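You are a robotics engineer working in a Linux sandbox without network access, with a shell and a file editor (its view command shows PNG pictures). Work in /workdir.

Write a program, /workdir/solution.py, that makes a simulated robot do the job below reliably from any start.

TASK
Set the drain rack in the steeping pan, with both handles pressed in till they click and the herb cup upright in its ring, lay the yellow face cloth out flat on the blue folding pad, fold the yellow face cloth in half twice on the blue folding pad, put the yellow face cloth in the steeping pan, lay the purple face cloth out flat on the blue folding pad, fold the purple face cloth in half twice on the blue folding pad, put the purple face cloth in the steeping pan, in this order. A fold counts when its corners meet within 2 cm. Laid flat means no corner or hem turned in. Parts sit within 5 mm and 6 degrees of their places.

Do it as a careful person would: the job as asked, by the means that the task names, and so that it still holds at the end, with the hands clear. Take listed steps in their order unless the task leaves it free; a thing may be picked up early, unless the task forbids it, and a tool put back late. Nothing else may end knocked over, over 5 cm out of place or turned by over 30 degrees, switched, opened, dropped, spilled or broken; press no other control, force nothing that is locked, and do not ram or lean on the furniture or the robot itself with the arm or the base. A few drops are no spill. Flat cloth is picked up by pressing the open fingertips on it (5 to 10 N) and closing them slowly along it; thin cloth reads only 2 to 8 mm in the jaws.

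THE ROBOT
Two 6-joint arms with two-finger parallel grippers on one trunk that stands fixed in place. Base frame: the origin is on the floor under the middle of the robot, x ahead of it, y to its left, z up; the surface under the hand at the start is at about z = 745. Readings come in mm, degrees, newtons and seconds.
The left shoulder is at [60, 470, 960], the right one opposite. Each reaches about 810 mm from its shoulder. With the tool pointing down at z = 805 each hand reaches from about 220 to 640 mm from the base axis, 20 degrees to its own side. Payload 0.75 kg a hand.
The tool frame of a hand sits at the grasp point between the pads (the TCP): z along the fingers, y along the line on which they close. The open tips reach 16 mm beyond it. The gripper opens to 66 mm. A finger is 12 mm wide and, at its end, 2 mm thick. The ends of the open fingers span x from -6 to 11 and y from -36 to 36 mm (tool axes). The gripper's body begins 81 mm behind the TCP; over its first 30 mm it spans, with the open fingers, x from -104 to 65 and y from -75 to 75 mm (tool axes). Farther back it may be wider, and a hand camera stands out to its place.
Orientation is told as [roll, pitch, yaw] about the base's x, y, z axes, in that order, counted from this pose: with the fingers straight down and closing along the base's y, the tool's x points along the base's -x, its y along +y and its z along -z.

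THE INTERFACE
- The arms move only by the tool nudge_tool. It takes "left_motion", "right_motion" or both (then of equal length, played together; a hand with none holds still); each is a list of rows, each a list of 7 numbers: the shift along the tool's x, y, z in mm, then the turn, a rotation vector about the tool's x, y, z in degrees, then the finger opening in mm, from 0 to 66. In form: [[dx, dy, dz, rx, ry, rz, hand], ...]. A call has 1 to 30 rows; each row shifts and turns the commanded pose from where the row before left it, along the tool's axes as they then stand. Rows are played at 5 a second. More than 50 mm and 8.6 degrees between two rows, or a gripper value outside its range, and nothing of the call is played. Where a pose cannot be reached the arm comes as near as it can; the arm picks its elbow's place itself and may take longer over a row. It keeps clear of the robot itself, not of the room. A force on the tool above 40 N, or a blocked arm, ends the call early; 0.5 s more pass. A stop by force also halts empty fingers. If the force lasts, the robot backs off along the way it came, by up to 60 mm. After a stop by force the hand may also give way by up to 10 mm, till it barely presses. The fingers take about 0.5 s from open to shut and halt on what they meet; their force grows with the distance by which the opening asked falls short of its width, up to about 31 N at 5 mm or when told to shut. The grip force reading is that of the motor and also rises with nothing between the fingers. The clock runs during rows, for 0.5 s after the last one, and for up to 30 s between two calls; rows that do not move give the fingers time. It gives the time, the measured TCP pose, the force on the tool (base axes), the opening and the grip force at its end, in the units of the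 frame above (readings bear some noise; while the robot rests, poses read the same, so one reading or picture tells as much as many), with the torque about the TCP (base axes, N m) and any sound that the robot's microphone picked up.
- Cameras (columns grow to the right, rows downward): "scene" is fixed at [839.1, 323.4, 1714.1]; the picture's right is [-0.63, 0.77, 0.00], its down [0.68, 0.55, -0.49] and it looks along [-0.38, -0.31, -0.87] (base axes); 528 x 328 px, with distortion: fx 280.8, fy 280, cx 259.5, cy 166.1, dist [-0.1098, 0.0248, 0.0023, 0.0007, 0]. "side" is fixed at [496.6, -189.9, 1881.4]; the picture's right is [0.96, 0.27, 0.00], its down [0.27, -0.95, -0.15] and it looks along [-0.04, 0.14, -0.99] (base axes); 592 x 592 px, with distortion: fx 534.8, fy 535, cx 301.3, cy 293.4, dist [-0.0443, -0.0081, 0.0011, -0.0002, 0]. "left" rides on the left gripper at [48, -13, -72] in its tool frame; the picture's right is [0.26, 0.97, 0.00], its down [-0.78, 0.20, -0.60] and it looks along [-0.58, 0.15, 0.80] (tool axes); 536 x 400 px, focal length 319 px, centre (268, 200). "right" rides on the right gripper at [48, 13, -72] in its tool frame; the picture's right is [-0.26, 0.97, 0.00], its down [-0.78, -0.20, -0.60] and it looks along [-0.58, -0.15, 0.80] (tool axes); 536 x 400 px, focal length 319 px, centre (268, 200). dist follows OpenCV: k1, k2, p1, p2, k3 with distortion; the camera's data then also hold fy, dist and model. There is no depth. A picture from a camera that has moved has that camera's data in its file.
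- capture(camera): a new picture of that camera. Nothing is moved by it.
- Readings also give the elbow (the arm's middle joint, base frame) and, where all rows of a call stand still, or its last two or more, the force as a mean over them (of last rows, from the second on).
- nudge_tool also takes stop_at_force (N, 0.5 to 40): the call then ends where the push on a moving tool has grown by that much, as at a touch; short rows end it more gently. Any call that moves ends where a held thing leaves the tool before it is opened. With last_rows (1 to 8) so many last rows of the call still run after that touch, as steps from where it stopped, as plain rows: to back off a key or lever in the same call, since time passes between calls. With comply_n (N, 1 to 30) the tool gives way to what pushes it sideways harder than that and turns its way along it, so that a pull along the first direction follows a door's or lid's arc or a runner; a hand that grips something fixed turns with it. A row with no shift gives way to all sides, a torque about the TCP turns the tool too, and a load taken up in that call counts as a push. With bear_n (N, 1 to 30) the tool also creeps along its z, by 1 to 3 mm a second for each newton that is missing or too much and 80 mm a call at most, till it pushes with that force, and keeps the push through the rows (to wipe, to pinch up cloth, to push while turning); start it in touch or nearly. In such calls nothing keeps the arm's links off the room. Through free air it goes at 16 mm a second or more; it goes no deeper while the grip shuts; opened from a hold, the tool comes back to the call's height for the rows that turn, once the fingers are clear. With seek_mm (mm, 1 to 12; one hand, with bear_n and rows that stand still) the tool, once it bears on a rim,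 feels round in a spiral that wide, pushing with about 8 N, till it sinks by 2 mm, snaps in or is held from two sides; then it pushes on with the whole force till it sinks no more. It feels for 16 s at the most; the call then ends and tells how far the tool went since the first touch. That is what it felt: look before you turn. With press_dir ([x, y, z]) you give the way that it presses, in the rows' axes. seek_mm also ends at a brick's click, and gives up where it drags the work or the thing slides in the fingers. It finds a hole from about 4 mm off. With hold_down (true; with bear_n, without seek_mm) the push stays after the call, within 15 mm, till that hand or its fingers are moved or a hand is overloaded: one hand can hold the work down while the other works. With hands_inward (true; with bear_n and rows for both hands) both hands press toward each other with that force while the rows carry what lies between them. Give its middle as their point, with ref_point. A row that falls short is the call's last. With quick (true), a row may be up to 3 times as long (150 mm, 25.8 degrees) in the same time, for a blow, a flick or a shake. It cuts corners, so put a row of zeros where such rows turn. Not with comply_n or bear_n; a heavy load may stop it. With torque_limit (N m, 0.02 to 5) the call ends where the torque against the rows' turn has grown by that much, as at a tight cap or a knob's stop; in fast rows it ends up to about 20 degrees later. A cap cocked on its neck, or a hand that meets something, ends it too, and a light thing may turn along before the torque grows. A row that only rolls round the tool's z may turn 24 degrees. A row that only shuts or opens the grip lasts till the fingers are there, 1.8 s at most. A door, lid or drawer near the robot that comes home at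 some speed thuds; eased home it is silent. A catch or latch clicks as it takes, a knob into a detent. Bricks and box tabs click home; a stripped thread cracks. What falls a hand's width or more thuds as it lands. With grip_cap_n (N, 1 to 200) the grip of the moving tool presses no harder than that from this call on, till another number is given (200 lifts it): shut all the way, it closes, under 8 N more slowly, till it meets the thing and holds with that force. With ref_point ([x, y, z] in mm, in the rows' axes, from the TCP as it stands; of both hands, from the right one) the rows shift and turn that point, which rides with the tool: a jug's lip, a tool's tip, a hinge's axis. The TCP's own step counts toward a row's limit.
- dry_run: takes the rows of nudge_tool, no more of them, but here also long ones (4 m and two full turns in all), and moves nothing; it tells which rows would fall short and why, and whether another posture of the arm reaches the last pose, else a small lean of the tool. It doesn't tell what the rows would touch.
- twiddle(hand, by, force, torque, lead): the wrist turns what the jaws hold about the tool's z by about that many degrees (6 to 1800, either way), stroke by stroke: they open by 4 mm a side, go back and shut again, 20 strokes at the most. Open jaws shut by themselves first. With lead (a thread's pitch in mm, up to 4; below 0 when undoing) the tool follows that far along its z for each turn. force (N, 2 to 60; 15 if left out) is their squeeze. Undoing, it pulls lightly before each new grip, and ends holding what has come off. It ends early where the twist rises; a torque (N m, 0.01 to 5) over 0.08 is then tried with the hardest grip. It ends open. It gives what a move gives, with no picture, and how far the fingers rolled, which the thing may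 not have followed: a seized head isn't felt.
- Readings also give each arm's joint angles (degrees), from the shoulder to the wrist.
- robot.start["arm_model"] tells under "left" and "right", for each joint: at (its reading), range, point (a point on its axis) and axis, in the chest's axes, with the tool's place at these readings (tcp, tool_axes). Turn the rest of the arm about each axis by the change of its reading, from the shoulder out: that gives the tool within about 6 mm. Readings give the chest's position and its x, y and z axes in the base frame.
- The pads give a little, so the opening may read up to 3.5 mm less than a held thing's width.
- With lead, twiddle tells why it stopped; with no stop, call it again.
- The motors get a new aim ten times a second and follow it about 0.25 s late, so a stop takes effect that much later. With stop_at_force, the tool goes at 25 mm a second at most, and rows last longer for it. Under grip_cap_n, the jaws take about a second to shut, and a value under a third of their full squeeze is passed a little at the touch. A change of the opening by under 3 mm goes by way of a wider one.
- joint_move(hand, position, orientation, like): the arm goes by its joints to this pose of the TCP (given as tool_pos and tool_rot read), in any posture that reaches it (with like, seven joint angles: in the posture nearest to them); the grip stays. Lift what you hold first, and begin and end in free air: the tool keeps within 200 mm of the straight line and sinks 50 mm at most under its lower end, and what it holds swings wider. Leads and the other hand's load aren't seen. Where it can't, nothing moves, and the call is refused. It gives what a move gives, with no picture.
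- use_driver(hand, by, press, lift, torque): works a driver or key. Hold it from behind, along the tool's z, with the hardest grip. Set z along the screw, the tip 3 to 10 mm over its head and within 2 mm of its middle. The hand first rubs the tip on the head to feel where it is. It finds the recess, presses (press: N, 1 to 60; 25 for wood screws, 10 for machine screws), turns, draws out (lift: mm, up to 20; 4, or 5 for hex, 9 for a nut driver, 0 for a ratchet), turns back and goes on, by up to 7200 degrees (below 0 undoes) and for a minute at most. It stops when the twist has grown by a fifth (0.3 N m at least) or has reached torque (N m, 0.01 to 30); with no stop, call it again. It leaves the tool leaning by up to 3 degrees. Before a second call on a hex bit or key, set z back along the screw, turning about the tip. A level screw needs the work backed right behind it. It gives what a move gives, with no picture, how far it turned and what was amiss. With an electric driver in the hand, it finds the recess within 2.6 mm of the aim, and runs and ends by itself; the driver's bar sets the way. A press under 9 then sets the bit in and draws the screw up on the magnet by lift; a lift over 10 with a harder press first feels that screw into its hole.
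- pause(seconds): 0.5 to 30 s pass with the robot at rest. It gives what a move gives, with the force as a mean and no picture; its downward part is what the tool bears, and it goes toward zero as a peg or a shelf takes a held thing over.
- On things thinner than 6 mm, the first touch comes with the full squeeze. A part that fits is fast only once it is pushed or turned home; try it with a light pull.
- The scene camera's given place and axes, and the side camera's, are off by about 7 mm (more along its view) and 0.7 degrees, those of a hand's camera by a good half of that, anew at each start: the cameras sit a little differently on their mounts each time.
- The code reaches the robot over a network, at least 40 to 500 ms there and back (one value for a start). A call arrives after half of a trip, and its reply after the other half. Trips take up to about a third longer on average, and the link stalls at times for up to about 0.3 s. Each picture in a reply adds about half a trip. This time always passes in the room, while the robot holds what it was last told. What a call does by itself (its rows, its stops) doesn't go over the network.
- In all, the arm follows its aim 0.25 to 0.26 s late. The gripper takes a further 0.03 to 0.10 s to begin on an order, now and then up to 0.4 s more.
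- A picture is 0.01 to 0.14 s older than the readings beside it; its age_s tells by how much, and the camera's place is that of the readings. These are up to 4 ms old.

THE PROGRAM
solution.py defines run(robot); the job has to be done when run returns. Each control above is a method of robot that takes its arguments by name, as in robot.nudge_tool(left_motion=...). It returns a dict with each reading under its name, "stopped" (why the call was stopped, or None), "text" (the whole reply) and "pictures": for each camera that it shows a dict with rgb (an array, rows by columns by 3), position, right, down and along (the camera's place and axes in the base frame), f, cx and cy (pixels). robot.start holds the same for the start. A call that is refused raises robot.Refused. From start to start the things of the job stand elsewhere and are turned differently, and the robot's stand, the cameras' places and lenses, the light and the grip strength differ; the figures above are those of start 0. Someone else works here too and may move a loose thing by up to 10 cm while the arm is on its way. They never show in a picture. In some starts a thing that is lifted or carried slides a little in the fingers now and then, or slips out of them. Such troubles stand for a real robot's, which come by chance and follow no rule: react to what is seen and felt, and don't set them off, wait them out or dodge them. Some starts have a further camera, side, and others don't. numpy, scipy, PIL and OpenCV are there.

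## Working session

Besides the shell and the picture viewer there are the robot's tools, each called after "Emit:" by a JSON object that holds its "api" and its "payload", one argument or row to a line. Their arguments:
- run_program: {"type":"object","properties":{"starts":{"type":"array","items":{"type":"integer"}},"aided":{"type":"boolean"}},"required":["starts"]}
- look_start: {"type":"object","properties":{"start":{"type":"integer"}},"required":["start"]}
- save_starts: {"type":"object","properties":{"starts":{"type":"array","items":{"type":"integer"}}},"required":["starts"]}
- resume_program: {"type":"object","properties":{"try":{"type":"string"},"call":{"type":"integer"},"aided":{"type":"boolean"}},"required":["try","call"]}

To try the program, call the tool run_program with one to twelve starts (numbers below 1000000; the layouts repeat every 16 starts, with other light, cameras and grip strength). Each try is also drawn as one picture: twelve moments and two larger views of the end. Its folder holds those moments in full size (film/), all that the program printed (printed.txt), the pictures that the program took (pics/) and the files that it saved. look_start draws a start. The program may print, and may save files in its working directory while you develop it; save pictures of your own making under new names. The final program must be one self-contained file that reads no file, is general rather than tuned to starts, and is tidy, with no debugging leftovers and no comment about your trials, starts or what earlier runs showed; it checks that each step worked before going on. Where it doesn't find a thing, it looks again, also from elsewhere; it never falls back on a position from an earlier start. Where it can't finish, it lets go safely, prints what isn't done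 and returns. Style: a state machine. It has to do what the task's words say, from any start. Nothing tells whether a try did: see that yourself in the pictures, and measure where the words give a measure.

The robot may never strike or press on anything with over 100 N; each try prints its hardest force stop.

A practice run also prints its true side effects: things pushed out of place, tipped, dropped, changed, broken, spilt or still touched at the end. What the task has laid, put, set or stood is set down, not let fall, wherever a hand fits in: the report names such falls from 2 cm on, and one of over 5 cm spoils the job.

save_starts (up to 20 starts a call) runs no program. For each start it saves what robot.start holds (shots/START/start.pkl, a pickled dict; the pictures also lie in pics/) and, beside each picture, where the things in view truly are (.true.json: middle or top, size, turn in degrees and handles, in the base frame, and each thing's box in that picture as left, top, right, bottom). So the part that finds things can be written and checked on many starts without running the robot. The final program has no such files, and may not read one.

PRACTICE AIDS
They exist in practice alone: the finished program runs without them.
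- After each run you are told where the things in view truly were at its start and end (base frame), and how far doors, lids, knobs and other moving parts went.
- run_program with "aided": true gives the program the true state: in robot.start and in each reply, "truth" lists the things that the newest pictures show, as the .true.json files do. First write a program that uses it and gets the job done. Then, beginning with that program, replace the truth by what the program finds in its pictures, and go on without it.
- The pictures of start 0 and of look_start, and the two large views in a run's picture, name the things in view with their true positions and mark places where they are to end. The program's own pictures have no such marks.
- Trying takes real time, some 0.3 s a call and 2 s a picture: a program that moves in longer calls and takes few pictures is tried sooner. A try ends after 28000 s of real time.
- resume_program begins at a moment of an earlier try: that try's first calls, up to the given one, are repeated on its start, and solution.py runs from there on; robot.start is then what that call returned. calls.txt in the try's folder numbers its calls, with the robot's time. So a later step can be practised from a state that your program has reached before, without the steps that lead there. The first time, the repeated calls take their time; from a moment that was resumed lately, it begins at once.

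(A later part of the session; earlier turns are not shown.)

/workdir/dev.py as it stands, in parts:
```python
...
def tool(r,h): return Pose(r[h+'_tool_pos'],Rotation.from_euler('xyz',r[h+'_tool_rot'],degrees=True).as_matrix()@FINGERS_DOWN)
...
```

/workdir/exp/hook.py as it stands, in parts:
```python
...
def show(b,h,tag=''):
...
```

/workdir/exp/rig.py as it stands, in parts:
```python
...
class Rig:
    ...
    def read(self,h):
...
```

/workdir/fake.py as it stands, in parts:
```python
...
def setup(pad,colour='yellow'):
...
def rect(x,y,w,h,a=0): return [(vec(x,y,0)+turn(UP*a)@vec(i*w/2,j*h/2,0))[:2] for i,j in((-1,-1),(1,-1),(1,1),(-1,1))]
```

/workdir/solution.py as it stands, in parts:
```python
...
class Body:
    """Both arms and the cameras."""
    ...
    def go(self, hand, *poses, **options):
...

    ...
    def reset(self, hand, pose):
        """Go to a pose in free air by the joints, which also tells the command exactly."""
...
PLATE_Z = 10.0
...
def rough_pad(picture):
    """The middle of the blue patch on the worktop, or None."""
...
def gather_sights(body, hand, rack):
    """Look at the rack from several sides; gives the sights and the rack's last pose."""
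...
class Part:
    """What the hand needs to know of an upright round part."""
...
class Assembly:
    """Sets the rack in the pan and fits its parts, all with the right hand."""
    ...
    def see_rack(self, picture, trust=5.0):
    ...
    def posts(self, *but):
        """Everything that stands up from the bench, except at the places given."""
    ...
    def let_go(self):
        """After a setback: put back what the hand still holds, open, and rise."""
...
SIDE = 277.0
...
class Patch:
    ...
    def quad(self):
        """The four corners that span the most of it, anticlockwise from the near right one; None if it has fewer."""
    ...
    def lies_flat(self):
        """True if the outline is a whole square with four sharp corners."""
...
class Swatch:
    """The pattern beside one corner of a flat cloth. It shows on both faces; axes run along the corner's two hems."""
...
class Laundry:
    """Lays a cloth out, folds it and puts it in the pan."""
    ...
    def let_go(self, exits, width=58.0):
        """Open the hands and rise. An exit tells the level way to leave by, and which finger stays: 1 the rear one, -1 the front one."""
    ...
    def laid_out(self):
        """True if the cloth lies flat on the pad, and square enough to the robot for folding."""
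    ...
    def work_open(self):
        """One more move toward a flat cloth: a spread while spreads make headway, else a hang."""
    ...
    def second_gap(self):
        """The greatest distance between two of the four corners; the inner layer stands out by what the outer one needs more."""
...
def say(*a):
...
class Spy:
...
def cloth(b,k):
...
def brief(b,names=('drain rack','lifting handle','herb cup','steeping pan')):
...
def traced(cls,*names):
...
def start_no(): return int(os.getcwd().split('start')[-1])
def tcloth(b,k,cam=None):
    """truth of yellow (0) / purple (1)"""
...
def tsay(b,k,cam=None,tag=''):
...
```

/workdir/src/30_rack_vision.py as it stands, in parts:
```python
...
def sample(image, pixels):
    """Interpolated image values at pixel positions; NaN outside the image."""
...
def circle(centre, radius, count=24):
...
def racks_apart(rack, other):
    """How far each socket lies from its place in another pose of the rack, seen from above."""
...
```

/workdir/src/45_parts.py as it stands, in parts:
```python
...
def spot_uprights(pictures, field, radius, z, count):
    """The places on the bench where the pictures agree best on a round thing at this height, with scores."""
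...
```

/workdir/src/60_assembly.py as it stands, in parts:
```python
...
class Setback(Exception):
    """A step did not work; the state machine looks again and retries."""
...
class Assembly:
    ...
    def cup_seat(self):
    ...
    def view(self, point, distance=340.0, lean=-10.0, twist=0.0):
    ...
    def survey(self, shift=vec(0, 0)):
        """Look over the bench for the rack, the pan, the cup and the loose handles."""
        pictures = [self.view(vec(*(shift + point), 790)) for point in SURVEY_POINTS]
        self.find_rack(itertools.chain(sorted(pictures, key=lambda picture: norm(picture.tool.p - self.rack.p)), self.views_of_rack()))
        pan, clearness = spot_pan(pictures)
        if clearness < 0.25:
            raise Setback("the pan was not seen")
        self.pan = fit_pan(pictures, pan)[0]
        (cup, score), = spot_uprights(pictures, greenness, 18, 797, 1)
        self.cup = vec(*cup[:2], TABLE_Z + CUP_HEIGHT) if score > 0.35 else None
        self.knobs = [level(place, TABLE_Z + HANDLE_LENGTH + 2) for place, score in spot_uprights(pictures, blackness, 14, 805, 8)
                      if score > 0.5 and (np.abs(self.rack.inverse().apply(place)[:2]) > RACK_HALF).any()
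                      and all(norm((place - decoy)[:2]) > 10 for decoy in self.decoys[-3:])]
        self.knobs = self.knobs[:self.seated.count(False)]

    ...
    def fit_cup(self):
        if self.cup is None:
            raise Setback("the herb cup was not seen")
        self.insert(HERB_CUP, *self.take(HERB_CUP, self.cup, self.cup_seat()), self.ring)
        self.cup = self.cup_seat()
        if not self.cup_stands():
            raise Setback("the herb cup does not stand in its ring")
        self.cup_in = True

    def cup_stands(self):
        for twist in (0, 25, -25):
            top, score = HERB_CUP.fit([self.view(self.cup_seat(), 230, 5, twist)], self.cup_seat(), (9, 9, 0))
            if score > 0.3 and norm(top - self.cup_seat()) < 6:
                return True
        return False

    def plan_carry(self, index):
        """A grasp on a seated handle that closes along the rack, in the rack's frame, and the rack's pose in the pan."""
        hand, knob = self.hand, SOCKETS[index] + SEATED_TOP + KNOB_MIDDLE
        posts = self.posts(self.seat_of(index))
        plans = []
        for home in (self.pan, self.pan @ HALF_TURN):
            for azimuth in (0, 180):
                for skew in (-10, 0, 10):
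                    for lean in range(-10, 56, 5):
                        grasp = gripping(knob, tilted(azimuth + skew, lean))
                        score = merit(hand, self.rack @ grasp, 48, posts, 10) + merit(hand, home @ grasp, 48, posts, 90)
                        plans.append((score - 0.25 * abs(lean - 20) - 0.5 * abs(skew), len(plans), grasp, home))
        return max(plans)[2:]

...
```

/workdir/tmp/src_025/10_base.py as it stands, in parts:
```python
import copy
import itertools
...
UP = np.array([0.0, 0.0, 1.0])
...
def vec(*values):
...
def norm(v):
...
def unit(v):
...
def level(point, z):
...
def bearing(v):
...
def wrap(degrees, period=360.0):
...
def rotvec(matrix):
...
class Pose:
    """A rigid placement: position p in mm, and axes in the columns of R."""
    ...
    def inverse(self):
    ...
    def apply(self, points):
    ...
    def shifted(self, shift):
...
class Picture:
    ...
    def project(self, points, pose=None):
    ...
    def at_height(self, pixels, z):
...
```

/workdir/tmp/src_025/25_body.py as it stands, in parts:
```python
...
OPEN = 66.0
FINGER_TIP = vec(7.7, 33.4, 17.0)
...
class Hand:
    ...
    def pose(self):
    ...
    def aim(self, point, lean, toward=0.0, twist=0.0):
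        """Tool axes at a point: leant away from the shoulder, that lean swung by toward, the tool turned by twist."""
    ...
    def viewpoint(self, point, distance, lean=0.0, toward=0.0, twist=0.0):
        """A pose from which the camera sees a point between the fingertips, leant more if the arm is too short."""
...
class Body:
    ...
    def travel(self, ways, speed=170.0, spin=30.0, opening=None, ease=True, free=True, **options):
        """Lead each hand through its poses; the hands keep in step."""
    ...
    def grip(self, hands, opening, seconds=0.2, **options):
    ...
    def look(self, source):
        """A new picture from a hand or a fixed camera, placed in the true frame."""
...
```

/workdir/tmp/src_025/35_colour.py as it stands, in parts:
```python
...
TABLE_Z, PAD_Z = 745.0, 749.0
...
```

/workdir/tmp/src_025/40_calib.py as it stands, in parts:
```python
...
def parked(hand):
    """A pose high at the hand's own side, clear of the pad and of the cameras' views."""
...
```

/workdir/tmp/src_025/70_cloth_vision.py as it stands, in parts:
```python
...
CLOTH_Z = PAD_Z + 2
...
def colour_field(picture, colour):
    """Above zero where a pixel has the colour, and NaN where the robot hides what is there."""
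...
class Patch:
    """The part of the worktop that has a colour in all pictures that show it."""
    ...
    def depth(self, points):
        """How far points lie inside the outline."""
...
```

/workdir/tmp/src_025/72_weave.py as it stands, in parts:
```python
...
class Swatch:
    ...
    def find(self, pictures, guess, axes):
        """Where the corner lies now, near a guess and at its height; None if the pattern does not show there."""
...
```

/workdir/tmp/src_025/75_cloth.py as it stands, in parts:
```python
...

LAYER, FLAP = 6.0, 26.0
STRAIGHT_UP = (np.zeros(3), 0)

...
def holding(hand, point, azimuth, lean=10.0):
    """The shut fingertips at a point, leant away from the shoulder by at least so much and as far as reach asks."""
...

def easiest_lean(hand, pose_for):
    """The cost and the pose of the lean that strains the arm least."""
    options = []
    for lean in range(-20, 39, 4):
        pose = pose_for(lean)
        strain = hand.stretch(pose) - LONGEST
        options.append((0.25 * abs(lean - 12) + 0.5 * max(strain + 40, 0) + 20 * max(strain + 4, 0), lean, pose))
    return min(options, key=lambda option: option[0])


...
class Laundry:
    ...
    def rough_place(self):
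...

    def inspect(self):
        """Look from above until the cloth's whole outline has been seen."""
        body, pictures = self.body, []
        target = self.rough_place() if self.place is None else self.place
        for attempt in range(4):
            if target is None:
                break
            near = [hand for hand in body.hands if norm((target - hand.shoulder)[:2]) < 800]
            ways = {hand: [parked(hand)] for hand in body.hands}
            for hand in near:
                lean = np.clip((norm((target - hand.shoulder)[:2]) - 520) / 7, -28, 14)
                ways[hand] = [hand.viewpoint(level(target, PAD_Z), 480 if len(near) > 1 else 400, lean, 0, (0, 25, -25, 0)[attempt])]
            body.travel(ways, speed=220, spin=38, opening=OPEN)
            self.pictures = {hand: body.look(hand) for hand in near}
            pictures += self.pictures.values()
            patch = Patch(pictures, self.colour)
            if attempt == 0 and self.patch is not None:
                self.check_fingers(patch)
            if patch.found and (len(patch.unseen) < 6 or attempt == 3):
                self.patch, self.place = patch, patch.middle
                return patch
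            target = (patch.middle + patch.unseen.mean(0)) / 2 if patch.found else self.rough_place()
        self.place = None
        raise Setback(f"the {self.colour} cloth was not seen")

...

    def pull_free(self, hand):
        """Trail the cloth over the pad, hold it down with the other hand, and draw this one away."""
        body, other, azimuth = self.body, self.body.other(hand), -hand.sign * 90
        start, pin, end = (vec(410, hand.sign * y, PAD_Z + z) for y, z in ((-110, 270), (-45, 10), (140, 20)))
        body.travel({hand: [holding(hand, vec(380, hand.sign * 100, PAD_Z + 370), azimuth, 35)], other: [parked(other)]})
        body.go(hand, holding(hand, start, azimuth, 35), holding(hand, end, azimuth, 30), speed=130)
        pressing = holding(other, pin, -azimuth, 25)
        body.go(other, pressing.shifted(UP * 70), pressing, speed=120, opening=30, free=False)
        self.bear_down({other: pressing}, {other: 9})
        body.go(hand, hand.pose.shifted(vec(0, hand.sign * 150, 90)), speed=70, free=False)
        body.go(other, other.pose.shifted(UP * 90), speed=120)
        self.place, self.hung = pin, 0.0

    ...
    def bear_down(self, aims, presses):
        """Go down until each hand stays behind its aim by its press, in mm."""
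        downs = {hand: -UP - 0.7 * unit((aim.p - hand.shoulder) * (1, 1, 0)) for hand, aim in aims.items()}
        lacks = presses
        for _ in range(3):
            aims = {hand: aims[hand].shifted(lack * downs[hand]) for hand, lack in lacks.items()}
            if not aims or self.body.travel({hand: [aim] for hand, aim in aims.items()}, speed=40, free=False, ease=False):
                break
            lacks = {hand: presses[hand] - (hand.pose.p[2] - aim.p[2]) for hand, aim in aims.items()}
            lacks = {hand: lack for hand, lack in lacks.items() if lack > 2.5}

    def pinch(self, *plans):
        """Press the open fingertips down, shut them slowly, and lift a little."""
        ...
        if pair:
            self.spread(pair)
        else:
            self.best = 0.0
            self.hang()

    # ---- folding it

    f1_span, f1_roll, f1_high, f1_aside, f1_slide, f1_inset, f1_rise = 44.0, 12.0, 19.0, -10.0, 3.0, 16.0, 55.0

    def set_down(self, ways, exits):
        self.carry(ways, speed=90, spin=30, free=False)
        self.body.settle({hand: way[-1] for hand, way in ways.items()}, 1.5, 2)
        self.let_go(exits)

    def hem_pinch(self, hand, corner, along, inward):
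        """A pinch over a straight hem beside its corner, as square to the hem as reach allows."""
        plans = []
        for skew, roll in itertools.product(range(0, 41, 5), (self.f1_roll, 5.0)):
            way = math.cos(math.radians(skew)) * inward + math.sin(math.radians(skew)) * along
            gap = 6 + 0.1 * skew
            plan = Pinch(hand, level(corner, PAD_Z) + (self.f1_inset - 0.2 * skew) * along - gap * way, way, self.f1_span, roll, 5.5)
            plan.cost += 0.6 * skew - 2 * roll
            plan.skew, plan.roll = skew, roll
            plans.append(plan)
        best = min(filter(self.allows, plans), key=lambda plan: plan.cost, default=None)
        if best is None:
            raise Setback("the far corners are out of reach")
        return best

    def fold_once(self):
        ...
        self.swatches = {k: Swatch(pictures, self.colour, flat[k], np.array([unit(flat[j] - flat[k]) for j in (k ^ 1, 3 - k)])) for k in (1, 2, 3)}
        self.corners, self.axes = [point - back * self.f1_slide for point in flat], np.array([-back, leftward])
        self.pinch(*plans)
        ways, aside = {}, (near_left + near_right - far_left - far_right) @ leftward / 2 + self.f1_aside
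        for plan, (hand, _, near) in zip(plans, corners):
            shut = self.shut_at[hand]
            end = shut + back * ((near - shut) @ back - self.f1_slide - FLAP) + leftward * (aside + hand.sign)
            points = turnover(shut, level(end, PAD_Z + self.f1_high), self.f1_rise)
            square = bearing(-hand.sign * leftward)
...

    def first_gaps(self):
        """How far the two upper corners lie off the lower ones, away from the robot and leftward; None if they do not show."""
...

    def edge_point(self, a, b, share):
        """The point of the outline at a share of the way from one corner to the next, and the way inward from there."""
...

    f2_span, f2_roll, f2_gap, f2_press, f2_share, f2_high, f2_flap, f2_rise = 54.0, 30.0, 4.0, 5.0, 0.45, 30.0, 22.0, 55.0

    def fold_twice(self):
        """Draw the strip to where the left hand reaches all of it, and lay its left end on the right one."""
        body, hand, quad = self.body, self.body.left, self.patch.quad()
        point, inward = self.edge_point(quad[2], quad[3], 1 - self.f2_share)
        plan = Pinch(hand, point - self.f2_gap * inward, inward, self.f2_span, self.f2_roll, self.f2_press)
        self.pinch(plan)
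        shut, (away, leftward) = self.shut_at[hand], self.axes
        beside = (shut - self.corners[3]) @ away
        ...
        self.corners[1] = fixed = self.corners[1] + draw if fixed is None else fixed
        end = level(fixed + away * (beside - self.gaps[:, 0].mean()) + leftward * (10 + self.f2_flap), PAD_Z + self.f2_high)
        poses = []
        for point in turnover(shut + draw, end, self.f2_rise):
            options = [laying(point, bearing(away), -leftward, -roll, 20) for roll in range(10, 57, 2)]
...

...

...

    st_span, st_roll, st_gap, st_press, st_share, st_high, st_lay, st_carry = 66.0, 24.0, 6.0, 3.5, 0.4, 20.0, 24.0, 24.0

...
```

View /workdir/tmp/a.png

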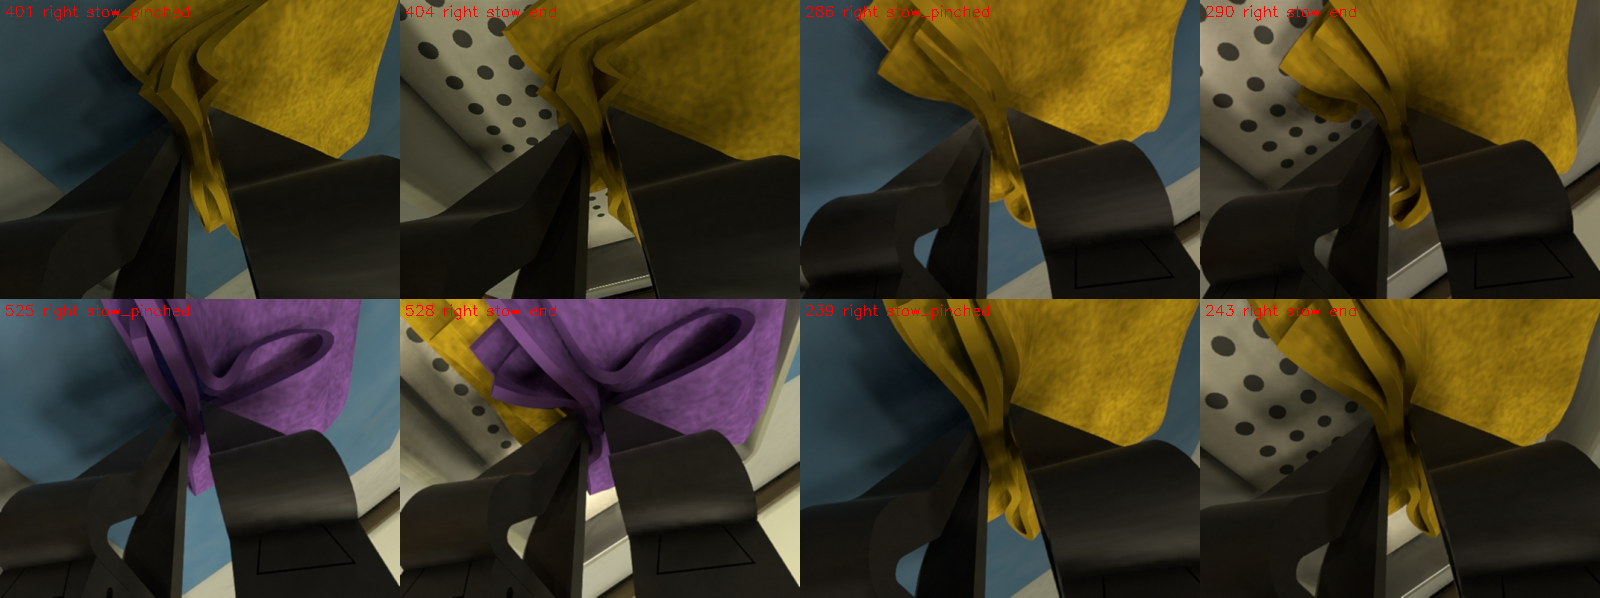

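```bash
cd /workdir; python3 - <<'E'
f='/workdir/src/60_assembly.py'; s=open(f).read()
def sub(a,b):
    global s
    assert s.count(a)==1,a
    s=s.replace(a,b)
a=s.index('    def cup_stands(self):'); b=s.index('    def plan_carry(')
s=s[:a]+'''    def cup_stands(self):
        pictures = [self.view(self.cup_seat(), 300, 0, twist) for twist in (20, -20)]
        (top, score), = spot_uprights(pictures, greenness, 18, self.cup_seat()[2] - 6, 1)
        return score > 0.35 and norm((top - self.cup_seat())[:2]) < 9

'''+s[b:]
sub('''        self.cup = self.cup_seat()
        if not self.cup_stands():
            raise Setback("the herb cup does not stand in its ring")
        self.cup_in = True
''','''        self.cup, self.cup_in = self.cup_seat(), self.cup_stands()
        if not self.cup_in:
            raise Setback("the herb cup does not stand in its ring")
''')
sub('''        self.knobs = self.knobs[:self.seated.count(False)]''','''        self.knobs = sorted(self.knobs, key=lambda top: top[0] < 272)[:self.seated.count(False)]''')
open(f,'w').write(s)

f='/workdir/src/75_cloth.py'; s=open(f).read()
sub("LAYER, FLAP = 6.0, 26.0\n","LAYER, FLAP, FOLD_FLAP = 6.0, 26.0, 10.0\nHEM_SHIFT = vec(0.0, -8.0)\n")
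a=s.index('    def inspect(self):'); b=s.index('    def pull_free(')
s=s[:a]+'''    def inspect(self, distance=480.0):
        """Look from above until the cloth's whole outline has been seen."""
        body, pictures = self.body, []
        target = self.rough_place() if self.place is None else self.place
        for attempt in range(4):
            if target is None:
                break
            near = [hand for hand in body.hands if norm((target - hand.shoulder)[:2]) < 800]
            ways = {hand: [parked(hand)] for hand in body.hands}
            for hand in near:
                lean = np.clip((norm((target - hand.shoulder)[:2]) - 520) / 7, -28, 14)
                point = level(target, PAD_Z) + vec(0, hand.sign * (480 - distance) / 2.5, 0)
                ways[hand] = [hand.viewpoint(point, distance - 80 * (len(near) == 1), lean, 0, (0, 25, -25, 0)[attempt])]
            body.travel(ways, speed=220, spin=38, opening=OPEN)
            self.pictures = {hand: body.look(hand) for hand in near}
            pictures += self.pictures.values()
            patch = Patch(pictures, self.colour)
            if attempt == 0 and self.patch is not None:
                self.check_fingers(patch)
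            if patch.found and (len(patch.unseen) < 6 or attempt == 3):
                self.patch, self.place = patch, patch.middle
                return patch
            target = (patch.middle + patch.unseen.mean(0)) / 2 if patch.found else self.rough_place()
        self.place = None
        raise Setback(f"the {self.colour} cloth was not seen")

    def check_fingers(self, patch):
        """Cloth that shows at a fingertip, and moves in the picture when the finger does, has stayed on it."""
        for hand, picture in self.pictures.items():
            before = colour_field(picture, self.colour)
            tips = picture.project(picture.tool.apply(FINGER_TIP * [[1, -1, 1], [1, 1, 1]]))
            beside = (tips[:, None] + circle(np.zeros(3), 16)[:, :2]).reshape(-1, 2)
            if ((sample(before, beside) > 0.3) & (patch.depth(picture.at_height(beside, CLOTH_Z)) < 0)).sum() < 4 and patch.area > 16000:
                continue
            self.body.grip([hand], 20, 0.8)
            after = colour_field(self.body.look(hand), self.colour)
            if (before * after < -0.3).sum() > 1500 + 0.2 * (before > 0.3).sum():
                self.pull_free(hand)
                raise Setback(f"the {self.colour} cloth stayed on a fingertip")

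'''+s[b:]
a=s.index('    f1_span,'); b=s.index('    def set_down(')
s=s[:a]+s[b:]
sub("(self.f1_roll, 5.0)","(12.0, 5.0)")
sub("(self.f1_inset - 0.2 * skew)","(16 - 0.2 * skew)")
sub("self.f1_span, roll","44.0, roll")
sub("self.corners, self.axes = [point - back * self.f1_slide for point in flat], np.array([-back, leftward])","self.corners, self.axes = flat, np.array([-back, leftward])")
sub("/ 2 + self.f1_aside","/ 2 + HEM_SHIFT[1]")
sub("- self.f1_slide - FLAP)","- FOLD_FLAP - 5)")
sub("PAD_Z + self.f1_high), self.f1_rise)","PAD_Z + 21), 60)")
a=s.index('    def first_gaps(self):'); b=s.index('    def edge_point(')
s=s[:a]+'''    k_press, k_inset, k_open = 4.0, 28.0, 16.0

    def stroke(self, strokes, layers):
        """Slide the uppermost layer under the lightly pressed fingertips. A stroke is a corner, the ways inward from it, and a shift."""
        body, poses = self.body, {}
        for hand, (corner, axes, _) in strokes.items():
            point = level(corner + self.k_inset * axes.sum(0), PAD_Z + layers * LAYER)
            poses[hand] = holding(hand, point, bearing(point - hand.shoulder), 0)
        ways = {hand: [poses[hand].shifted(UP * rise) for rise in (70, 14)] if hand in poses else [parked(hand)] for hand in body.hands}
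        body.travel(ways, speed=190, spin=38, opening=self.k_open)
        self.bear_down(poses, dict.fromkeys(poses, self.k_press))
        self.stroked = {hand: [(hand.tips, hand.force)] for hand in poses}
        ends = {hand: hand.pose.shifted(shift) for hand, (*_, shift) in strokes.items()}
        aims = {hand: end.shifted(self.k_press * pressing_way(hand, end)) for hand, end in ends.items()}
        for _ in range(3):
            if not aims or body.travel({hand: [aim] for hand, aim in aims.items()}, speed=30, free=False, ease=False):
                break
            [self.stroked[hand].append((hand.tips, hand.force)) for hand in aims]
            lacks = {hand: level(ends[hand].p - hand.pose.p, 0) for hand in aims}
            aims = {hand: aims[hand].shifted(lack) for hand, lack in lacks.items() if norm(lack) > 2.5}
        body.travel({hand: [hand.pose.shifted(UP * rise) for rise in (12, 60)] for hand in poses}, speed=80, free=False, ease=False)

    def first_gaps(self):
        """How far the two upper corners lie off the lower ones, away from the robot and leftward; None if they do not show."""
        for upper, lower, side in ((1, 0, 1), (2, 3, -1)):
            guess = level(self.corners[lower], CLOTH_Z + LAYER + 2)
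            self.corners[upper] = self.swatches[upper].find(self.pictures.values(), guess, self.axes * [[1], [side]])
            if self.corners[upper] is None:
                return None
        self.gaps = np.array([self.axes @ (self.corners[upper] - self.corners[lower]) for upper, lower in ((1, 0), (2, 3))])
        return self.gaps

    def even_hem(self, errors):
        """Stroke the upper corners of the first fold back by their errors."""
        corners = ((self.body.right, self.corners[1], self.axes), (self.body.left, self.corners[2], self.axes * [[1], [-1]]))
        self.stroke({hand: (corner, axes, -error @ self.axes) for (hand, corner, axes), error in zip(corners, errors)}, 2)

'''+s[b:]
sub("downs = {hand: -UP - 0.7 * unit((aim.p - hand.shoulder) * (1, 1, 0)) for hand, aim in aims.items()}","downs = {hand: pressing_way(hand, aim) for hand, aim in aims.items()}")
sub('''def easiest_lean(''','''def pressing_way(hand, pose):
    """Where a soft arm has to aim, for each mm of press, to push straight down."""
    return -UP - 0.7 * unit((pose.p - hand.shoulder) * (1, 1, 0))


def easiest_lean(''')
a=s.index('    f2_span,'); b=s.index('    def fold_twice(')
s=s[:a]+s[b:]
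sub("1 - self.f2_share)","0.55)")
sub("point - self.f2_gap * inward, inward, self.f2_span, self.f2_roll, self.f2_press)\n        self.pinch(plan)\n","""point - 4 * inward, inward, 54.0, 32.0, 5.0)
        self.pinch(plan)
        if hand.opening < 2.7:
            raise Setback("the pinch caught one layer only")
""")
sub("leftward * (10 + self.f2_flap), PAD_Z + self.f2_high)","leftward * (12 + FOLD_FLAP), PAD_Z + 32)")
sub("end, self.f2_rise)","end, 55)")
sub("st_span, st_roll, st_gap, st_press, st_share, st_high, st_lay, st_carry = 66.0, 24.0, 6.0, 3.5, 0.4, 20.0, 24.0, 24.0","st_span, st_roll, st_gap, st_press, st_share, st_high, st_lay, st_carry = 66.0, 26.0, 6.0, 3.5, 0.22, 20.0, 5.0, 5.0")
open(f,'w').write(s)
E
cat fake.py | head -50; cat tmp/f2.py; cat ex.sh
```

```text
from dv import *
import pickle
class Fake:
    """kinematic stand-in: perfect arms, a scripted flat polygon for the cloth"""
    class Refused(Exception): pass
    def __init__(s,pad,colour='yellow'):
        s.start=pickle.load(open('/workdir/shots/0/start.pkl','rb')); s.pad=vec(*pad,PAD_Z); s.colour=colour; s.poly=None; s.t=0; s.n=0
        s.T={h:tool(s.start,h) for h in('left','right')}; s.o={h:66. for h in s.T}
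        s.mount={h:s.T[h].inverse()@Picture(s.start['pictures'][h]).pose for h in s.T}; s.body=None; s.stat={}; s.posts=[]
    def reply(s):
        r={'stopped':None,'text':'','clock':s.t}
        for h,T in s.T.items():
            r[h+'_tool_pos']=T.p.tolist(); r[h+'_tool_rot']=Rotation.from_matrix(T.R@FINGERS_DOWN).as_euler('xyz',degrees=True).tolist(); r[h+'_opening']=max(s.o[h],3); r[h+'_ft_force']=[0,0,0]; r[h+'_finger_force']=0
        return r
    def note(s,k,v): 
        if v<s.stat.get(k,(1e9,))[0]: s.stat[k]=(round(v),s.n)
    def nudge_tool(s,**kw):
        s.n+=1; rows={h:kw[h+'_motion'] for h in s.T if h+'_motion' in kw}; n={len(r) for r in rows.values()}; assert len(n)==1 and max(n)<=30,n
        for i in range(max(n)):
            for h,r in rows.items():
                assert np.isfinite(r[i]).all() and 0<=r[i][6]<=66
                s.T[h]=s.T[h]@Pose(r[i][:3],turn(r[i][3:6])); s.o[h]=r[i][6]
            H={hand:s.T[hand.side] for hand in s.body.hands}
            for hand in H: hand.opening=s.o[hand.side]
            s.note('gap',s.body.gap(H))
            for hand,T in H.items():
                s.note('margin',hand.margin(T)); s.note('clear',clearance(T.shifted(UP*24),s.o[hand.side],[(x,y,z+24,r) for x,y,z,r in s.posts]))
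        s.t+=0.2*max(n)+0.8; return s.reply()
    def joint_move(s,hand,position,orientation,**k):
        s.T[hand]=Pose(position,Rotation.from_euler('xyz',orientation,degrees=True).as_matrix()@FINGERS_DOWN); return s.reply()
    def capture(s,camera):
        d=dict(s.start['pictures'][camera]); s.t+=0.4
        if camera in s.T:
            P=s.T[camera]@s.mount[camera]; d.update(position=P.p,right=P.R[:,0],down=P.R[:,1],along=P.R[:,2])
        p=Picture(d); im=np.full(p.rgb.shape,110,np.uint8)
        def fill(poly,c):
            poly=np.array(poly,float); poly=np.vstack([np.linspace(a,b,12) for a,b in zip(poly,np.roll(poly,-1,0))])
            cv2.fillPoly(im,[(np.clip(p.project(np.column_stack([poly,np.full(len(poly),751)])),-4000,4000)*8).astype(np.int32)],c,shift=3)
        fill([s.pad[:2]+PAD_HALF*k for k in((1,1),(1,-1),(-1,-1),(-1,1))],(50,90,120))
        if s.poly is not None: fill(s.poly,(170,135,15) if s.colour=='yellow' else (100,55,115))
        d['rgb']=im; return {'pictures':{camera:d},'text':''}
def setup(pad,colour='yellow'):
    f=Fake(pad,colour); b=Body(f); f.body=b
    for h in b.hands: h.friction*=0.01; h.droop*=0; h.learn=lambda:None; b.reset(h,parked(h))
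    rack=Pose(f.pad+vec(50,-335,0),turn(UP*90)); 
    posts=[(*rack.apply(s+SEATED_TOP),14) for s in SOCKETS]+[(*rack.apply(RING+UP*46),18)]+[(*p,5) for p in rack.apply(rectangle(RIM_INNER+4,RIM_Z-PAD_Z,8)[0])]
    f.posts=posts
    return f,b,Laundry(b,Pose(f.pad,np.eye(3)),colour,rack,posts)
def rect(x,y,w,h,a=0): return [(vec(x,y,0)+turn(UP*a)@vec(i*w/2,j*h/2,0))[:2] for i,j in((-1,-1),(1,-1),(1,1),(-1,1))]
from fake import *
import time,dv
op=Laundry.pinch
def pp(self,*pl): self.desc+=' '.join(f"az{p.azimuth:.0f} ln{p.lean} sk{getattr(p,'skew','')} r{getattr(p,'roll','')}" for p in pl); op(self,*pl)
Laundry.pinch=pp
ol=Laundry.let_go
def ll(self,ex,*a): self.desc+=' tilt'+str([int(np.degrees(np.arccos(-h.pose.R[2,2]))) for h in ex]); ol(self,ex,*a)
Laundry.let_go=ll
Swatch.find=lambda s,P,g,ax:g
for pad in((495,5),(445,55),(445,-95)):
    f,b,W=setup(pad); px,py=pad; my=py+np.clip(15-py,0,25); nx=np.clip(300,px-169,px-155); W.shelf=W.shelf.shifted(UP*10)
    def do(name,poly,fn):
        f.poly=poly; W.place=vec(*np.mean(poly,0),749); W.desc=''; n=f.n
        try: W.inspect(); t1=f.t; f.stat={}; t=time.time(); fn()
        except Setback as e: print('SETBACK',e)
        print(pad,name,f'{f.t-t1:.0f}s',W.desc,{k:(v[0],v[1]-n) for k,v in f.stat.items()})
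    do('fold1',rect(nx+137,my,275,275,0),W.fold_once); W.first_gaps()
    W.start_over(); do('peel1',rect(nx+69,my,137,275,0),W.work_open)
    W.f2_roll=38; do('fold2',rect(nx+69,my,137,275,0),W.fold_twice); W.second_gap()
    W.start_over(); do('peel2',rect(nx+69,-15,137,140,0),W.work_open)
    for W.st_carry,W.st_lay,W.st_share in((-20,5,.25),(24,24,.4)): do('stow',rect(nx+69,-15,137,140,0),W.stow)
    W.start_over(); do('peel3',rect(px+50,py-335,137,140,0),W.work_open)
    for h in b.hands: do('pull',rect(nx+69,-15,137,140,0),lambda:W.pull_free(h))
#!/bin/bash
cat src/[1-8]*.py exp/hook.py "$@" > solution.py; python3 -m py_compile solution.py; date
```

```bash
cd /workdir; sed -i 's/^import copy$/import collections\nimport enum/' src/10_base.py; grep -n "copy\." src/*.py; cat > src/80_job.py <<'E'


# ---------------------------------------------------------------- the job

class State(enum.Enum):
    """The name of the method that does a step, and how often it may be taken for the rack or for one cloth."""

    CALIBRATE = "calibrate", 4
    SURVEY = "survey", 12
    FIT_HANDLE = "fit_handle", 9
    SET_RACK = "set_rack", 6
    FIT_CUP = "fit_cup", 8
    FIND_PAD = "find_pad", 5
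    LAY_OUT = "lay_out", 90
    FOLD_ONCE = "fold_once", 12
    EVEN_HEM = "even_hem", 50
    FOLD_TWICE = "fold_twice", 14
    EVEN_CORNERS = "even_corners", 40
    STOW = "stow", 8
    CHECK_CLOTH = "check_cloth", 12
    DONE = "done", 0


ASSEMBLING = (State.SURVEY, State.FIT_HANDLE, State.SET_RACK, State.FIT_CUP)
AFTER_SETBACK = {State.FOLD_ONCE: State.LAY_OUT, State.FOLD_TWICE: State.EVEN_HEM, State.STOW: State.EVEN_CORNERS}
ELSEWHERE = (vec(0, 0), vec(30, 45), vec(-25, -45), vec(50, -20))


class Job:
    """The state machine: each step checks the one before it, and names the next."""

    def __init__(self, robot):
        self.body, self.refused = Body(robot), robot.Refused
        self.assembly, self.laundry, self.pad = None, None, None
        self.colours, self.visits, self.strokes = ["yellow", "purple"], collections.Counter(), 0

    def run(self):
        state = State.CALIBRATE
        while self.visits[state] < state.value[1]:
            self.visits[state] += 1
            try:
                state = self.step(state)
            except self.refused as refusal:
                print(f"{state.name}: {refusal}")
        self.park()
        for item in self.undone():
            print("Not done:", item)

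    def step(self, state):
        try:
            return getattr(self, state.value[0])()
        except Setback as setback:
            print(f"{state.name}: {setback}")
            return self.recover(state)

    def recover(self, state):
        if state in ASSEMBLING:
            self.assembly.let_go()
            return State.SURVEY
        if self.laundry is not None:
            self.laundry.recover()
        return AFTER_SETBACK.get(state, state)

    def park(self):
        self.body.travel({hand: [hand.pose.shifted(UP * max(900 - hand.pose.p[2], 0)), parked(hand)] for hand in self.body.hands},
                         speed=200, spin=36, opening=OPEN)

    def undone(self):
        assembly = self.assembly
        parts = (("pressing in both handles", assembly and all(assembly.seated)), ("setting the rack in the pan", assembly and assembly.in_pan),
                 ("standing the herb cup in its ring", assembly and assembly.cup_in))
        return [name for name, done in parts if not done] + [f"folding the {colour} cloth and putting it in the pan" for colour in self.colours]

    def elsewhere(self, state):
        return level(ELSEWHERE[(self.visits[state] - 1) % len(ELSEWHERE)], 0)

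    def pad_place(self):
        """The pad's middle as a fixed camera shows it, or else as the hands' cameras do."""
        for source in (*self.body.fixed, *self.body.hands):
            place = rough_pad(self.body.look(source))
            if place is not None:
                return place
        raise Setback("the folding pad was not seen")

    # ---- the rack

    def calibrate(self):
        """Learn where the hands truly are, from views of the rack's holes."""
        body, sights = self.body, []
        for hand in body.hands:
            body.reset(hand, parked(hand))
        rack = Pose(self.pad_place() + 2 * self.elsewhere(State.CALIBRATE), np.eye(3))
        for hand in (body.right, body.left):
            seen, rack = gather_sights(body, hand, rack)
            body.go(hand, parked(hand), speed=200, spin=36)
            if len(seen) < 4:
                raise Setback("the rack was not seen from enough sides")
            sights += seen
        if not calibrate(body.hands, sights):
            raise Setback("the views of the rack do not agree")
        self.assembly = Assembly(body, sights[-1][1].pose @ sights[-1][2])
        for _, picture, _ in sights:
            self.assembly.see_rack(picture)
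        return State.SURVEY

    def next_part(self):
        assembly = self.assembly
        if any(assembly.seated) and not assembly.in_pan:
            return State.SET_RACK
        if not all(assembly.seated):
            return State.FIT_HANDLE
        return State.FIND_PAD if assembly.cup_in else State.FIT_CUP

    def survey(self):
        self.assembly.survey(self.elsewhere(State.SURVEY)[:2])
        return self.next_part()

    def fit_handle(self):
        self.assembly.fit_handle()
        return self.next_part()

    def set_rack(self):
        self.assembly.set_rack()
        return self.next_part()

    def fit_cup(self):
        self.assembly.fit_cup()
        return self.next_part()

    # ---- the cloths

    def find_pad(self):
        body = self.body
        for hand in body.hands:
            body.reset(hand, parked(hand))
        place = self.pad_place() + self.elsewhere(State.FIND_PAD)
        body.travel({hand: [hand.viewpoint(place, 520, 12)] for hand in body.hands}, speed=220, spin=38, opening=OPEN)
        self.pad = find_pad([body.look(hand) for hand in body.hands])
        if self.pad is None:
            raise Setback("the pad's outline did not show whole")
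        return self.next_cloth()

    def next_cloth(self):
        if not self.colours:
            return State.DONE
        rack, below = self.assembly.rack, 0 if self.laundry is None else 4 * LAYER
        shelf = Pose(level(rack.p, PAD_Z + PLATE_Z + below), rack.R)
        self.laundry = Laundry(self.body, self.pad, self.colours[0], shelf, self.assembly.posts())
        self.visits.clear()
        return State.LAY_OUT

    def start_over(self, why):
        print(f"The {self.laundry.colour} cloth is opened again: {why}")
        self.laundry.start_over()
        return State.LAY_OUT

    def lay_out(self):
        self.laundry.inspect()
        if self.laundry.laid_out():
            return State.FOLD_ONCE
        self.laundry.work_open()
        return State.LAY_OUT

    def fold_once(self):
        self.laundry.fold_once()
        self.strokes = 0
        return State.EVEN_HEM

    def even_hem(self):
        self.laundry.inspect(350)
        gaps = self.laundry.first_gaps()
        if gaps is None or np.abs(gaps).max() > 45:
            return self.start_over("the first fold failed")
        if np.abs(gaps - HEM_SHIFT).max() < 8:
            return State.FOLD_TWICE
        if self.strokes == 4:
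            return self.start_over("the corners of the first fold do not meet")
        self.strokes += 1
        self.laundry.even_hem(gaps - HEM_SHIFT)
        return State.EVEN_HEM

    def fold_twice(self):
        self.laundry.fold_twice()
        self.strokes = 0
        return State.EVEN_CORNERS

    def even_corners(self):
        self.laundry.inspect(350)
        if self.laundry.second_gap() > 20:
            return self.start_over("the corners of the second fold do not meet")
        return State.STOW

    def stow(self):
        self.laundry.stow()
        return State.CHECK_CLOTH

    def check_cloth(self):
        self.laundry.inspect()
        self.colours.pop(0)
        return self.next_cloth()


def run(robot):
    Job(robot).run()
E
cat > exp/ch.py <<'E'
import traceback
K={'yellow':0,'purple':1}
REC=[{}]
def rec(**k):
    REC[-1].update(k); pickle.dump(REC,open('rec.pkl','wb'))
def truth(W,tag,cam=None):
    b=W.body
    if cam: b.look(cam,tag)
    c=tsay(b,K[W.colour],None,tag); rec(**{tag:c,tag+'_n':b.robot.n}); return c
traced(Laundry,'hang','spread','fold_once','fold_twice','stow','recover','pull_free','stroke')
traced(Assembly,'survey','fit_handle','set_rack','fit_cup')
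_ih=Part.in_hand
def _ih2(self,P,held):
    r=_ih(self,P,held)
    if r is not held: d=held.inverse()@r; say('   slid',d.p,rotvec(d.R))
    return r
Part.in_hand=_ih2
_lr=locate_rack
def locate_rack(picture,height,expected=None,trust=5.0):
    r=_lr(picture,height,expected,trust)
    if r is not None and expected is not None and racks_apart(r,expected).max()>6: say('   rack off',picture.n,racks_apart(r,expected),trust)
    return r
_pinch=Laundry.pinch
def pinch2(self,*plans):
    b=self.body; self.pressed={}
    try: _pinch(self,*plans)
    finally:
        for p in plans:
            h=p.hand
            if h in self.pressed:
                say('  P',h.side[0],*(('corner',p.corner.point[:2].astype(int),int(p.corner.angle),'neat',int(10*p.corner.neatness),'hem',int(p.over_hem),'rel',int(wrap(p.azimuth+90-bearing(p.corner.outward),180)),'tab',int(p.tab)) if isinstance(p,CornerPinch) else ('scoop','skew',getattr(p,'skew',0),'roll',getattr(p,'roll',0))),'spot',p.spot[:2],'az',int(p.azimuth),'span',int(p.span),'lean',p.lean,'off',self.pressed[h][0],'F',self.pressed[h][1].round(),'shut',self.shut_at[h]-p.spot,'jaw',h.opening)
                if b.tag in('fold_once','fold_twice','stow'): rec(**{b.tag+'_P'+h.side[0]:dict(skew=getattr(p,'skew',0),roll=getattr(p,'roll',0),shut=self.shut_at[h],spot=p.spot,jaw=h.opening,F=self.pressed[h][1],off=self.pressed[h][0])})
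        if b.tag=='stow': truth(self,b.tag+'_pinched',plans[0].hand)
Laundry.pinch=pinch2
_lg=Laundry.let_go
def lg2(self,hands,*a):
    b=self.body
    if b.tag in('fold_once','fold_twice','stow','spread'):
        for h in hands:
            tilt=int(np.degrees(np.arccos(-h.pose.R[2,2])))
            say('  E',h.side[0],h.tips,'err',h.pose.p-h.goal.p,'F',h.force.round(),'way',int(norm(hands[h][0])),'tilt',tilt,h.opening)
            if b.tag!='spread': rec(**{b.tag+'_E'+h.side[0]:dict(tips=h.tips,err=h.pose.p-h.goal.p,tilt=tilt,jaw=h.opening)})
        if b.tag=='stow': truth(self,b.tag+'_held',h)
    _lg(self,hands,*a)
Laundry.let_go=lg2
_find=Swatch.find
def find2(self,P,g,ax):
    r=_find(self,P,g,ax); say('  SW',round(self.score,2),r); REC[-1].setdefault('sw',[]).append((self.score,r,g))
    if CUR[0].body.tag=='fold_twice': truth(CUR[0],'mid')
    return r
Swatch.find=find2
CUR=[None]
_insp=Laundry.inspect
def insp2(W,*a):
    CUR[0]=W; b=W.body; p=_insp(W,*a); q=p.quad()
    say(f'I [{b.robot.n}]',b.tag or '-','area',int(100*p.area/SIDE**2),'flat',p.lies_flat(),'unseen',len(p.unseen),q and [c.point[:2].astype(int).tolist() for c in q],q and [int(10*c.neatness) for c in q]); tsay(b,K[W.colour])
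    t=tcloth(b,K[W.colour]); W.true=t and np.array(t['own_corners'])
    REC[-1].setdefault('looks',[]).append(dict(state=b.state,n=[x.n for x in W.pictures.values()],true=W.true,quad=q and np.array([c.point for c in q]),area=p.area/SIDE**2,t=t)); rec()
    return p
Laundry.inspect=insp2
_step=Job.step
def step2(J,state):
    b=J.body; b.state=b.tag=state.name
    if state is State.FOLD_ONCE:
        W=J.laundry; last=REC[-1]['looks'][-1]; c=W.true
        if c is not None:
            far=np.argsort(-c[:,0])[:2]; near=np.argsort(c[:,0])[:2]
            W.ix=[near[np.argmin(c[near,1])],far[np.argmin(c[far,1])],far[np.argmax(c[far,1])],near[np.argmax(c[near,1])]]
            W.off=np.append(np.median((c[W.ix]-last['quad'])[:,:2],0),0)
        REC.append(dict(colour=W.colour,start=start_no(),pad=W.pad.p,ix=getattr(W,'ix',None),off=getattr(W,'off',None),looks=[last],moves=J.visits[State.LAY_OUT],shelf=W.shelf.p,v=variant(W))); say('== cloth',W.colour,REC[-1]['v'])
    if state is State.FIND_PAD: brief(b); say('ASSEMBLED',b.robot.n)
    if state in(State.STOW,State.CHECK_CLOTH): rec(**{'other_'+state.name:np.array((tcloth(b,1-K[J.laundry.colour],b.fixed[-1]) or {}).get('own_corners',0))})
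    if time.time()-b.robot.t0>LIMIT: say('TIME UP'); return State.DONE
    try: r=_step(J,state)
    except Exception: say(traceback.format_exc()[-600:]); r=J.recover(state)
    if r is not state: say('STATE',r.name,b.robot.n)
    return r
Job.step=step2
LIMIT=2400
def variant(W): return {}
def print(*a): say('PRINT',*a)
def run(robot):
    J=Job(Spy(robot)); J.run(); J.body.look(J.body.fixed[-1],'end'); brief(J.body); say('END',J.body.robot.last['clock'])
E
cat > exp/c9.py <<'E'
DICE=np.random.default_rng(start_no() if 'start' in os.getcwd() else 0)
pick=lambda c:c[DICE.integers(len(c))]
def variant(W):
    v=dict(st_share=pick((.15,.25)),st_gap=pick((6,12)),st_roll=pick((24,29))); v['st_carry']=v['st_lay']=pick((0,12,24)); W.__dict__.update(v); return v
def true_corners(W): return W.true[W.ix]-W.off
_stroke=Laundry.stroke
def stroke2(W,S,layers):
    v=dict(k_press=pick((2.5,4,6)),k_inset=pick((20,34)),k_open=pick((0,18))); W.__dict__.update(v); W.stroked={}
    try: _stroke(W,S,layers)
    finally:
        for h,L in W.stroked.items(): say('  K',h.side[0],v,'want',S[h][2][:2],'z',L[0][0][2]-PAD_Z,*[x for p,F in L for x in((p-L[0][0]).round(),F.round())])
        REC[-1]['looks'][-1]['stroke']=dict(v=v,**{h.side[0]:dict(want=S[h][2],path=L) for h,L in W.stroked.items()}); rec()
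Laundry.stroke=stroke2
def even_hem(J):
    W=J.laundry; W.inspect(350); g=W.first_gaps(); c=true_corners(W); W.corners=list(c); REC[-1]['looks'][-1]['gaps']=g
    W.gaps=gaps=np.array([W.axes@(c[1]-c[0]),W.axes@(c[2]-c[3])]); say('  GAPS',g,'true',gaps)
    if np.abs(gaps).max()>50: return J.start_over('fold 1 failed')
    e=gaps-HEM_SHIFT
    if J.strokes and (np.abs(e).max()<4.5 or J.strokes>=4): return State.FOLD_TWICE
    if not J.strokes and np.abs(e).max()<9: e=e+DICE.uniform(-12,12,2)
    J.strokes+=1; W.even_hem(e); return State.EVEN_HEM
def even_corners(J):
    W=J.laundry; W.inspect(350); REC[-1]['looks'][-1]['gap2']=W.second_gap(); c=true_corners(W)
    s=np.linalg.norm(c[:,None,:2]-c[None,:,:2],axis=2).max(); e=level(c[2]+c[3]-c[0]-c[1],0)/2; say('  SPREAD',s,'e',e,(c-c[1])[:,:2].round())
    if s>60: return J.start_over('fold 2 failed')
    if J.strokes and (np.abs(e).max()<3.5 or J.strokes>=4): return State.STOW
    if not J.strokes and np.abs(e).max()<7: e=e+level(DICE.uniform(-10,10,2),0)
    J.strokes+=1; W.stroke({J.body.right:(c[3],W.axes,-e)},4); return State.EVEN_CORNERS
Job.even_hem,Job.even_corners=even_hem,even_corners
LIMIT=2000
E
cat > tmp/f2.py <<'E'
from fake import *
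import time,dv
Swatch.find=lambda s,P,g,ax:g
for pad in((495,5),(445,55),(445,-95)):
    f,b,W=setup(pad); px,py=pad; my=py+np.clip(15-py,0,25); nx=np.clip(300,px-169,px-155); W.shelf=W.shelf.shifted(UP*10)
    def do(name,poly,fn,d=480):
        f.poly=poly; W.place=vec(*np.mean(poly,0),749); n=f.n
        try: f.stat={}; W.inspect(d); t1=f.t; k=f.n-n; fn()
        except Setback as e: print('SETBACK',e)
        print(pad,name,k,len(W.patch.unseen),f'{f.t-t1:.0f}s',{k:(v[0],v[1]-n) for k,v in f.stat.items()})
    do('fold1',rect(nx+137,my,275,275,0),W.fold_once); W.first_gaps()
    do('even',rect(nx+69,my,137,275,0),lambda:W.even_hem(vec(10,5,12,-4).reshape(2,2)),350)
    do('fold2',rect(nx+69,my,137,275,0),W.fold_twice,350); W.second_gap()
    do('even2',rect(nx+69,-15,137,140,0),lambda:W.stroke({b.right:(vec(nx,-85,770),W.axes,vec(3,-10,0))},4),350)
    for W.st_carry,W.st_lay,W.st_share in((0,0,.15),(24,24,.25)): do('stow',rect(nx+69,-15,137,140,0),W.stow,350)
E
timeout 200 ./py tmp/f2.py; ./ex.sh exp/ch.py exp/c9.py; python3 -m pyflakes solution.py 2>&1 | grep -v "redefinition\|imported but" | head
```

```text
(495, 5) fold1 1 0 23s {'gap': (75, 10), 'margin': (-1, 11), 'clear': (-5, 7)}
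(495, 5) even 1 0 10s {'gap': (20, 2), 'margin': (22, 1), 'clear': (9, 6)}
(495, 5) fold2 1 0 28s {'gap': (59, 1), 'margin': (-6, 12), 'clear': (-4, 6)}
(495, 5) even2 1 0 10s {'gap': (112, 1), 'margin': (22, 1), 'clear': (21, 7)}
(495, 5) stow 1 0 27s {'gap': (112, 1), 'margin': (-8, 7), 'clear': (1, 6)}
(495, 5) stow 1 0 27s {'gap': (112, 1), 'margin': (-7, 6), 'clear': (1, 6)}
(445, 55) fold1 1 1 24s {'gap': (74, 10), 'margin': (-7, 10), 'clear': (-5, 7)}
(445, 55) even 1 0 10s {'gap': (16, 2), 'margin': (19, 7), 'clear': (9, 6)}
(445, 55) fold2 1 0 27s {'gap': (53, 1), 'margin': (-9, 12), 'clear': (-3, 6)}
(445, 55) even2 1 0 10s {'gap': (94, 1), 'margin': (27, 1), 'clear': (21, 6)}
(445, 55) stow 1 0 26s {'gap': (94, 1), 'margin': (-12, 7), 'clear': (1, 6)}
(445, 55) stow 1 0 26s {'gap': (94, 1), 'margin': (-11, 6), 'clear': (1, 6)}
(445, -95) fold1 1 2 24s {'gap': (74, 10), 'margin': (-9, 11), 'clear': (-5, 7)}
(445, -95) even 1 0 10s {'gap': (15, 2), 'margin': (17, 6), 'clear': (9, 6)}
(445, -95) fold2 1 0 29s {'gap': (53, 1), 'margin': (-10, 5), 'clear': (-4, 6)}
(445, -95) even2 1 0 10s {'gap': (94, 1), 'margin': (24, 1), 'clear': (21, 6)}
(445, -95) stow 1 0 28s {'gap': (94, 1), 'margin': (-12, 7), 'clear': (1, 6)}
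(445, -95) stow 1 0 28s {'gap': (94, 1), 'margin': (-11, 6), 'clear': (1, 6)}
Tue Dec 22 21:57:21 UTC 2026
python3.13: No module named pyflakes
```

```bash
cd /workdir; sed -i 's|(480 - distance) / 2.5|(480 - distance) / 2|' src/75_cloth.py; ./ex.sh exp/ch.py exp/c9.py
```

```text
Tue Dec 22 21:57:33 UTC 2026
```

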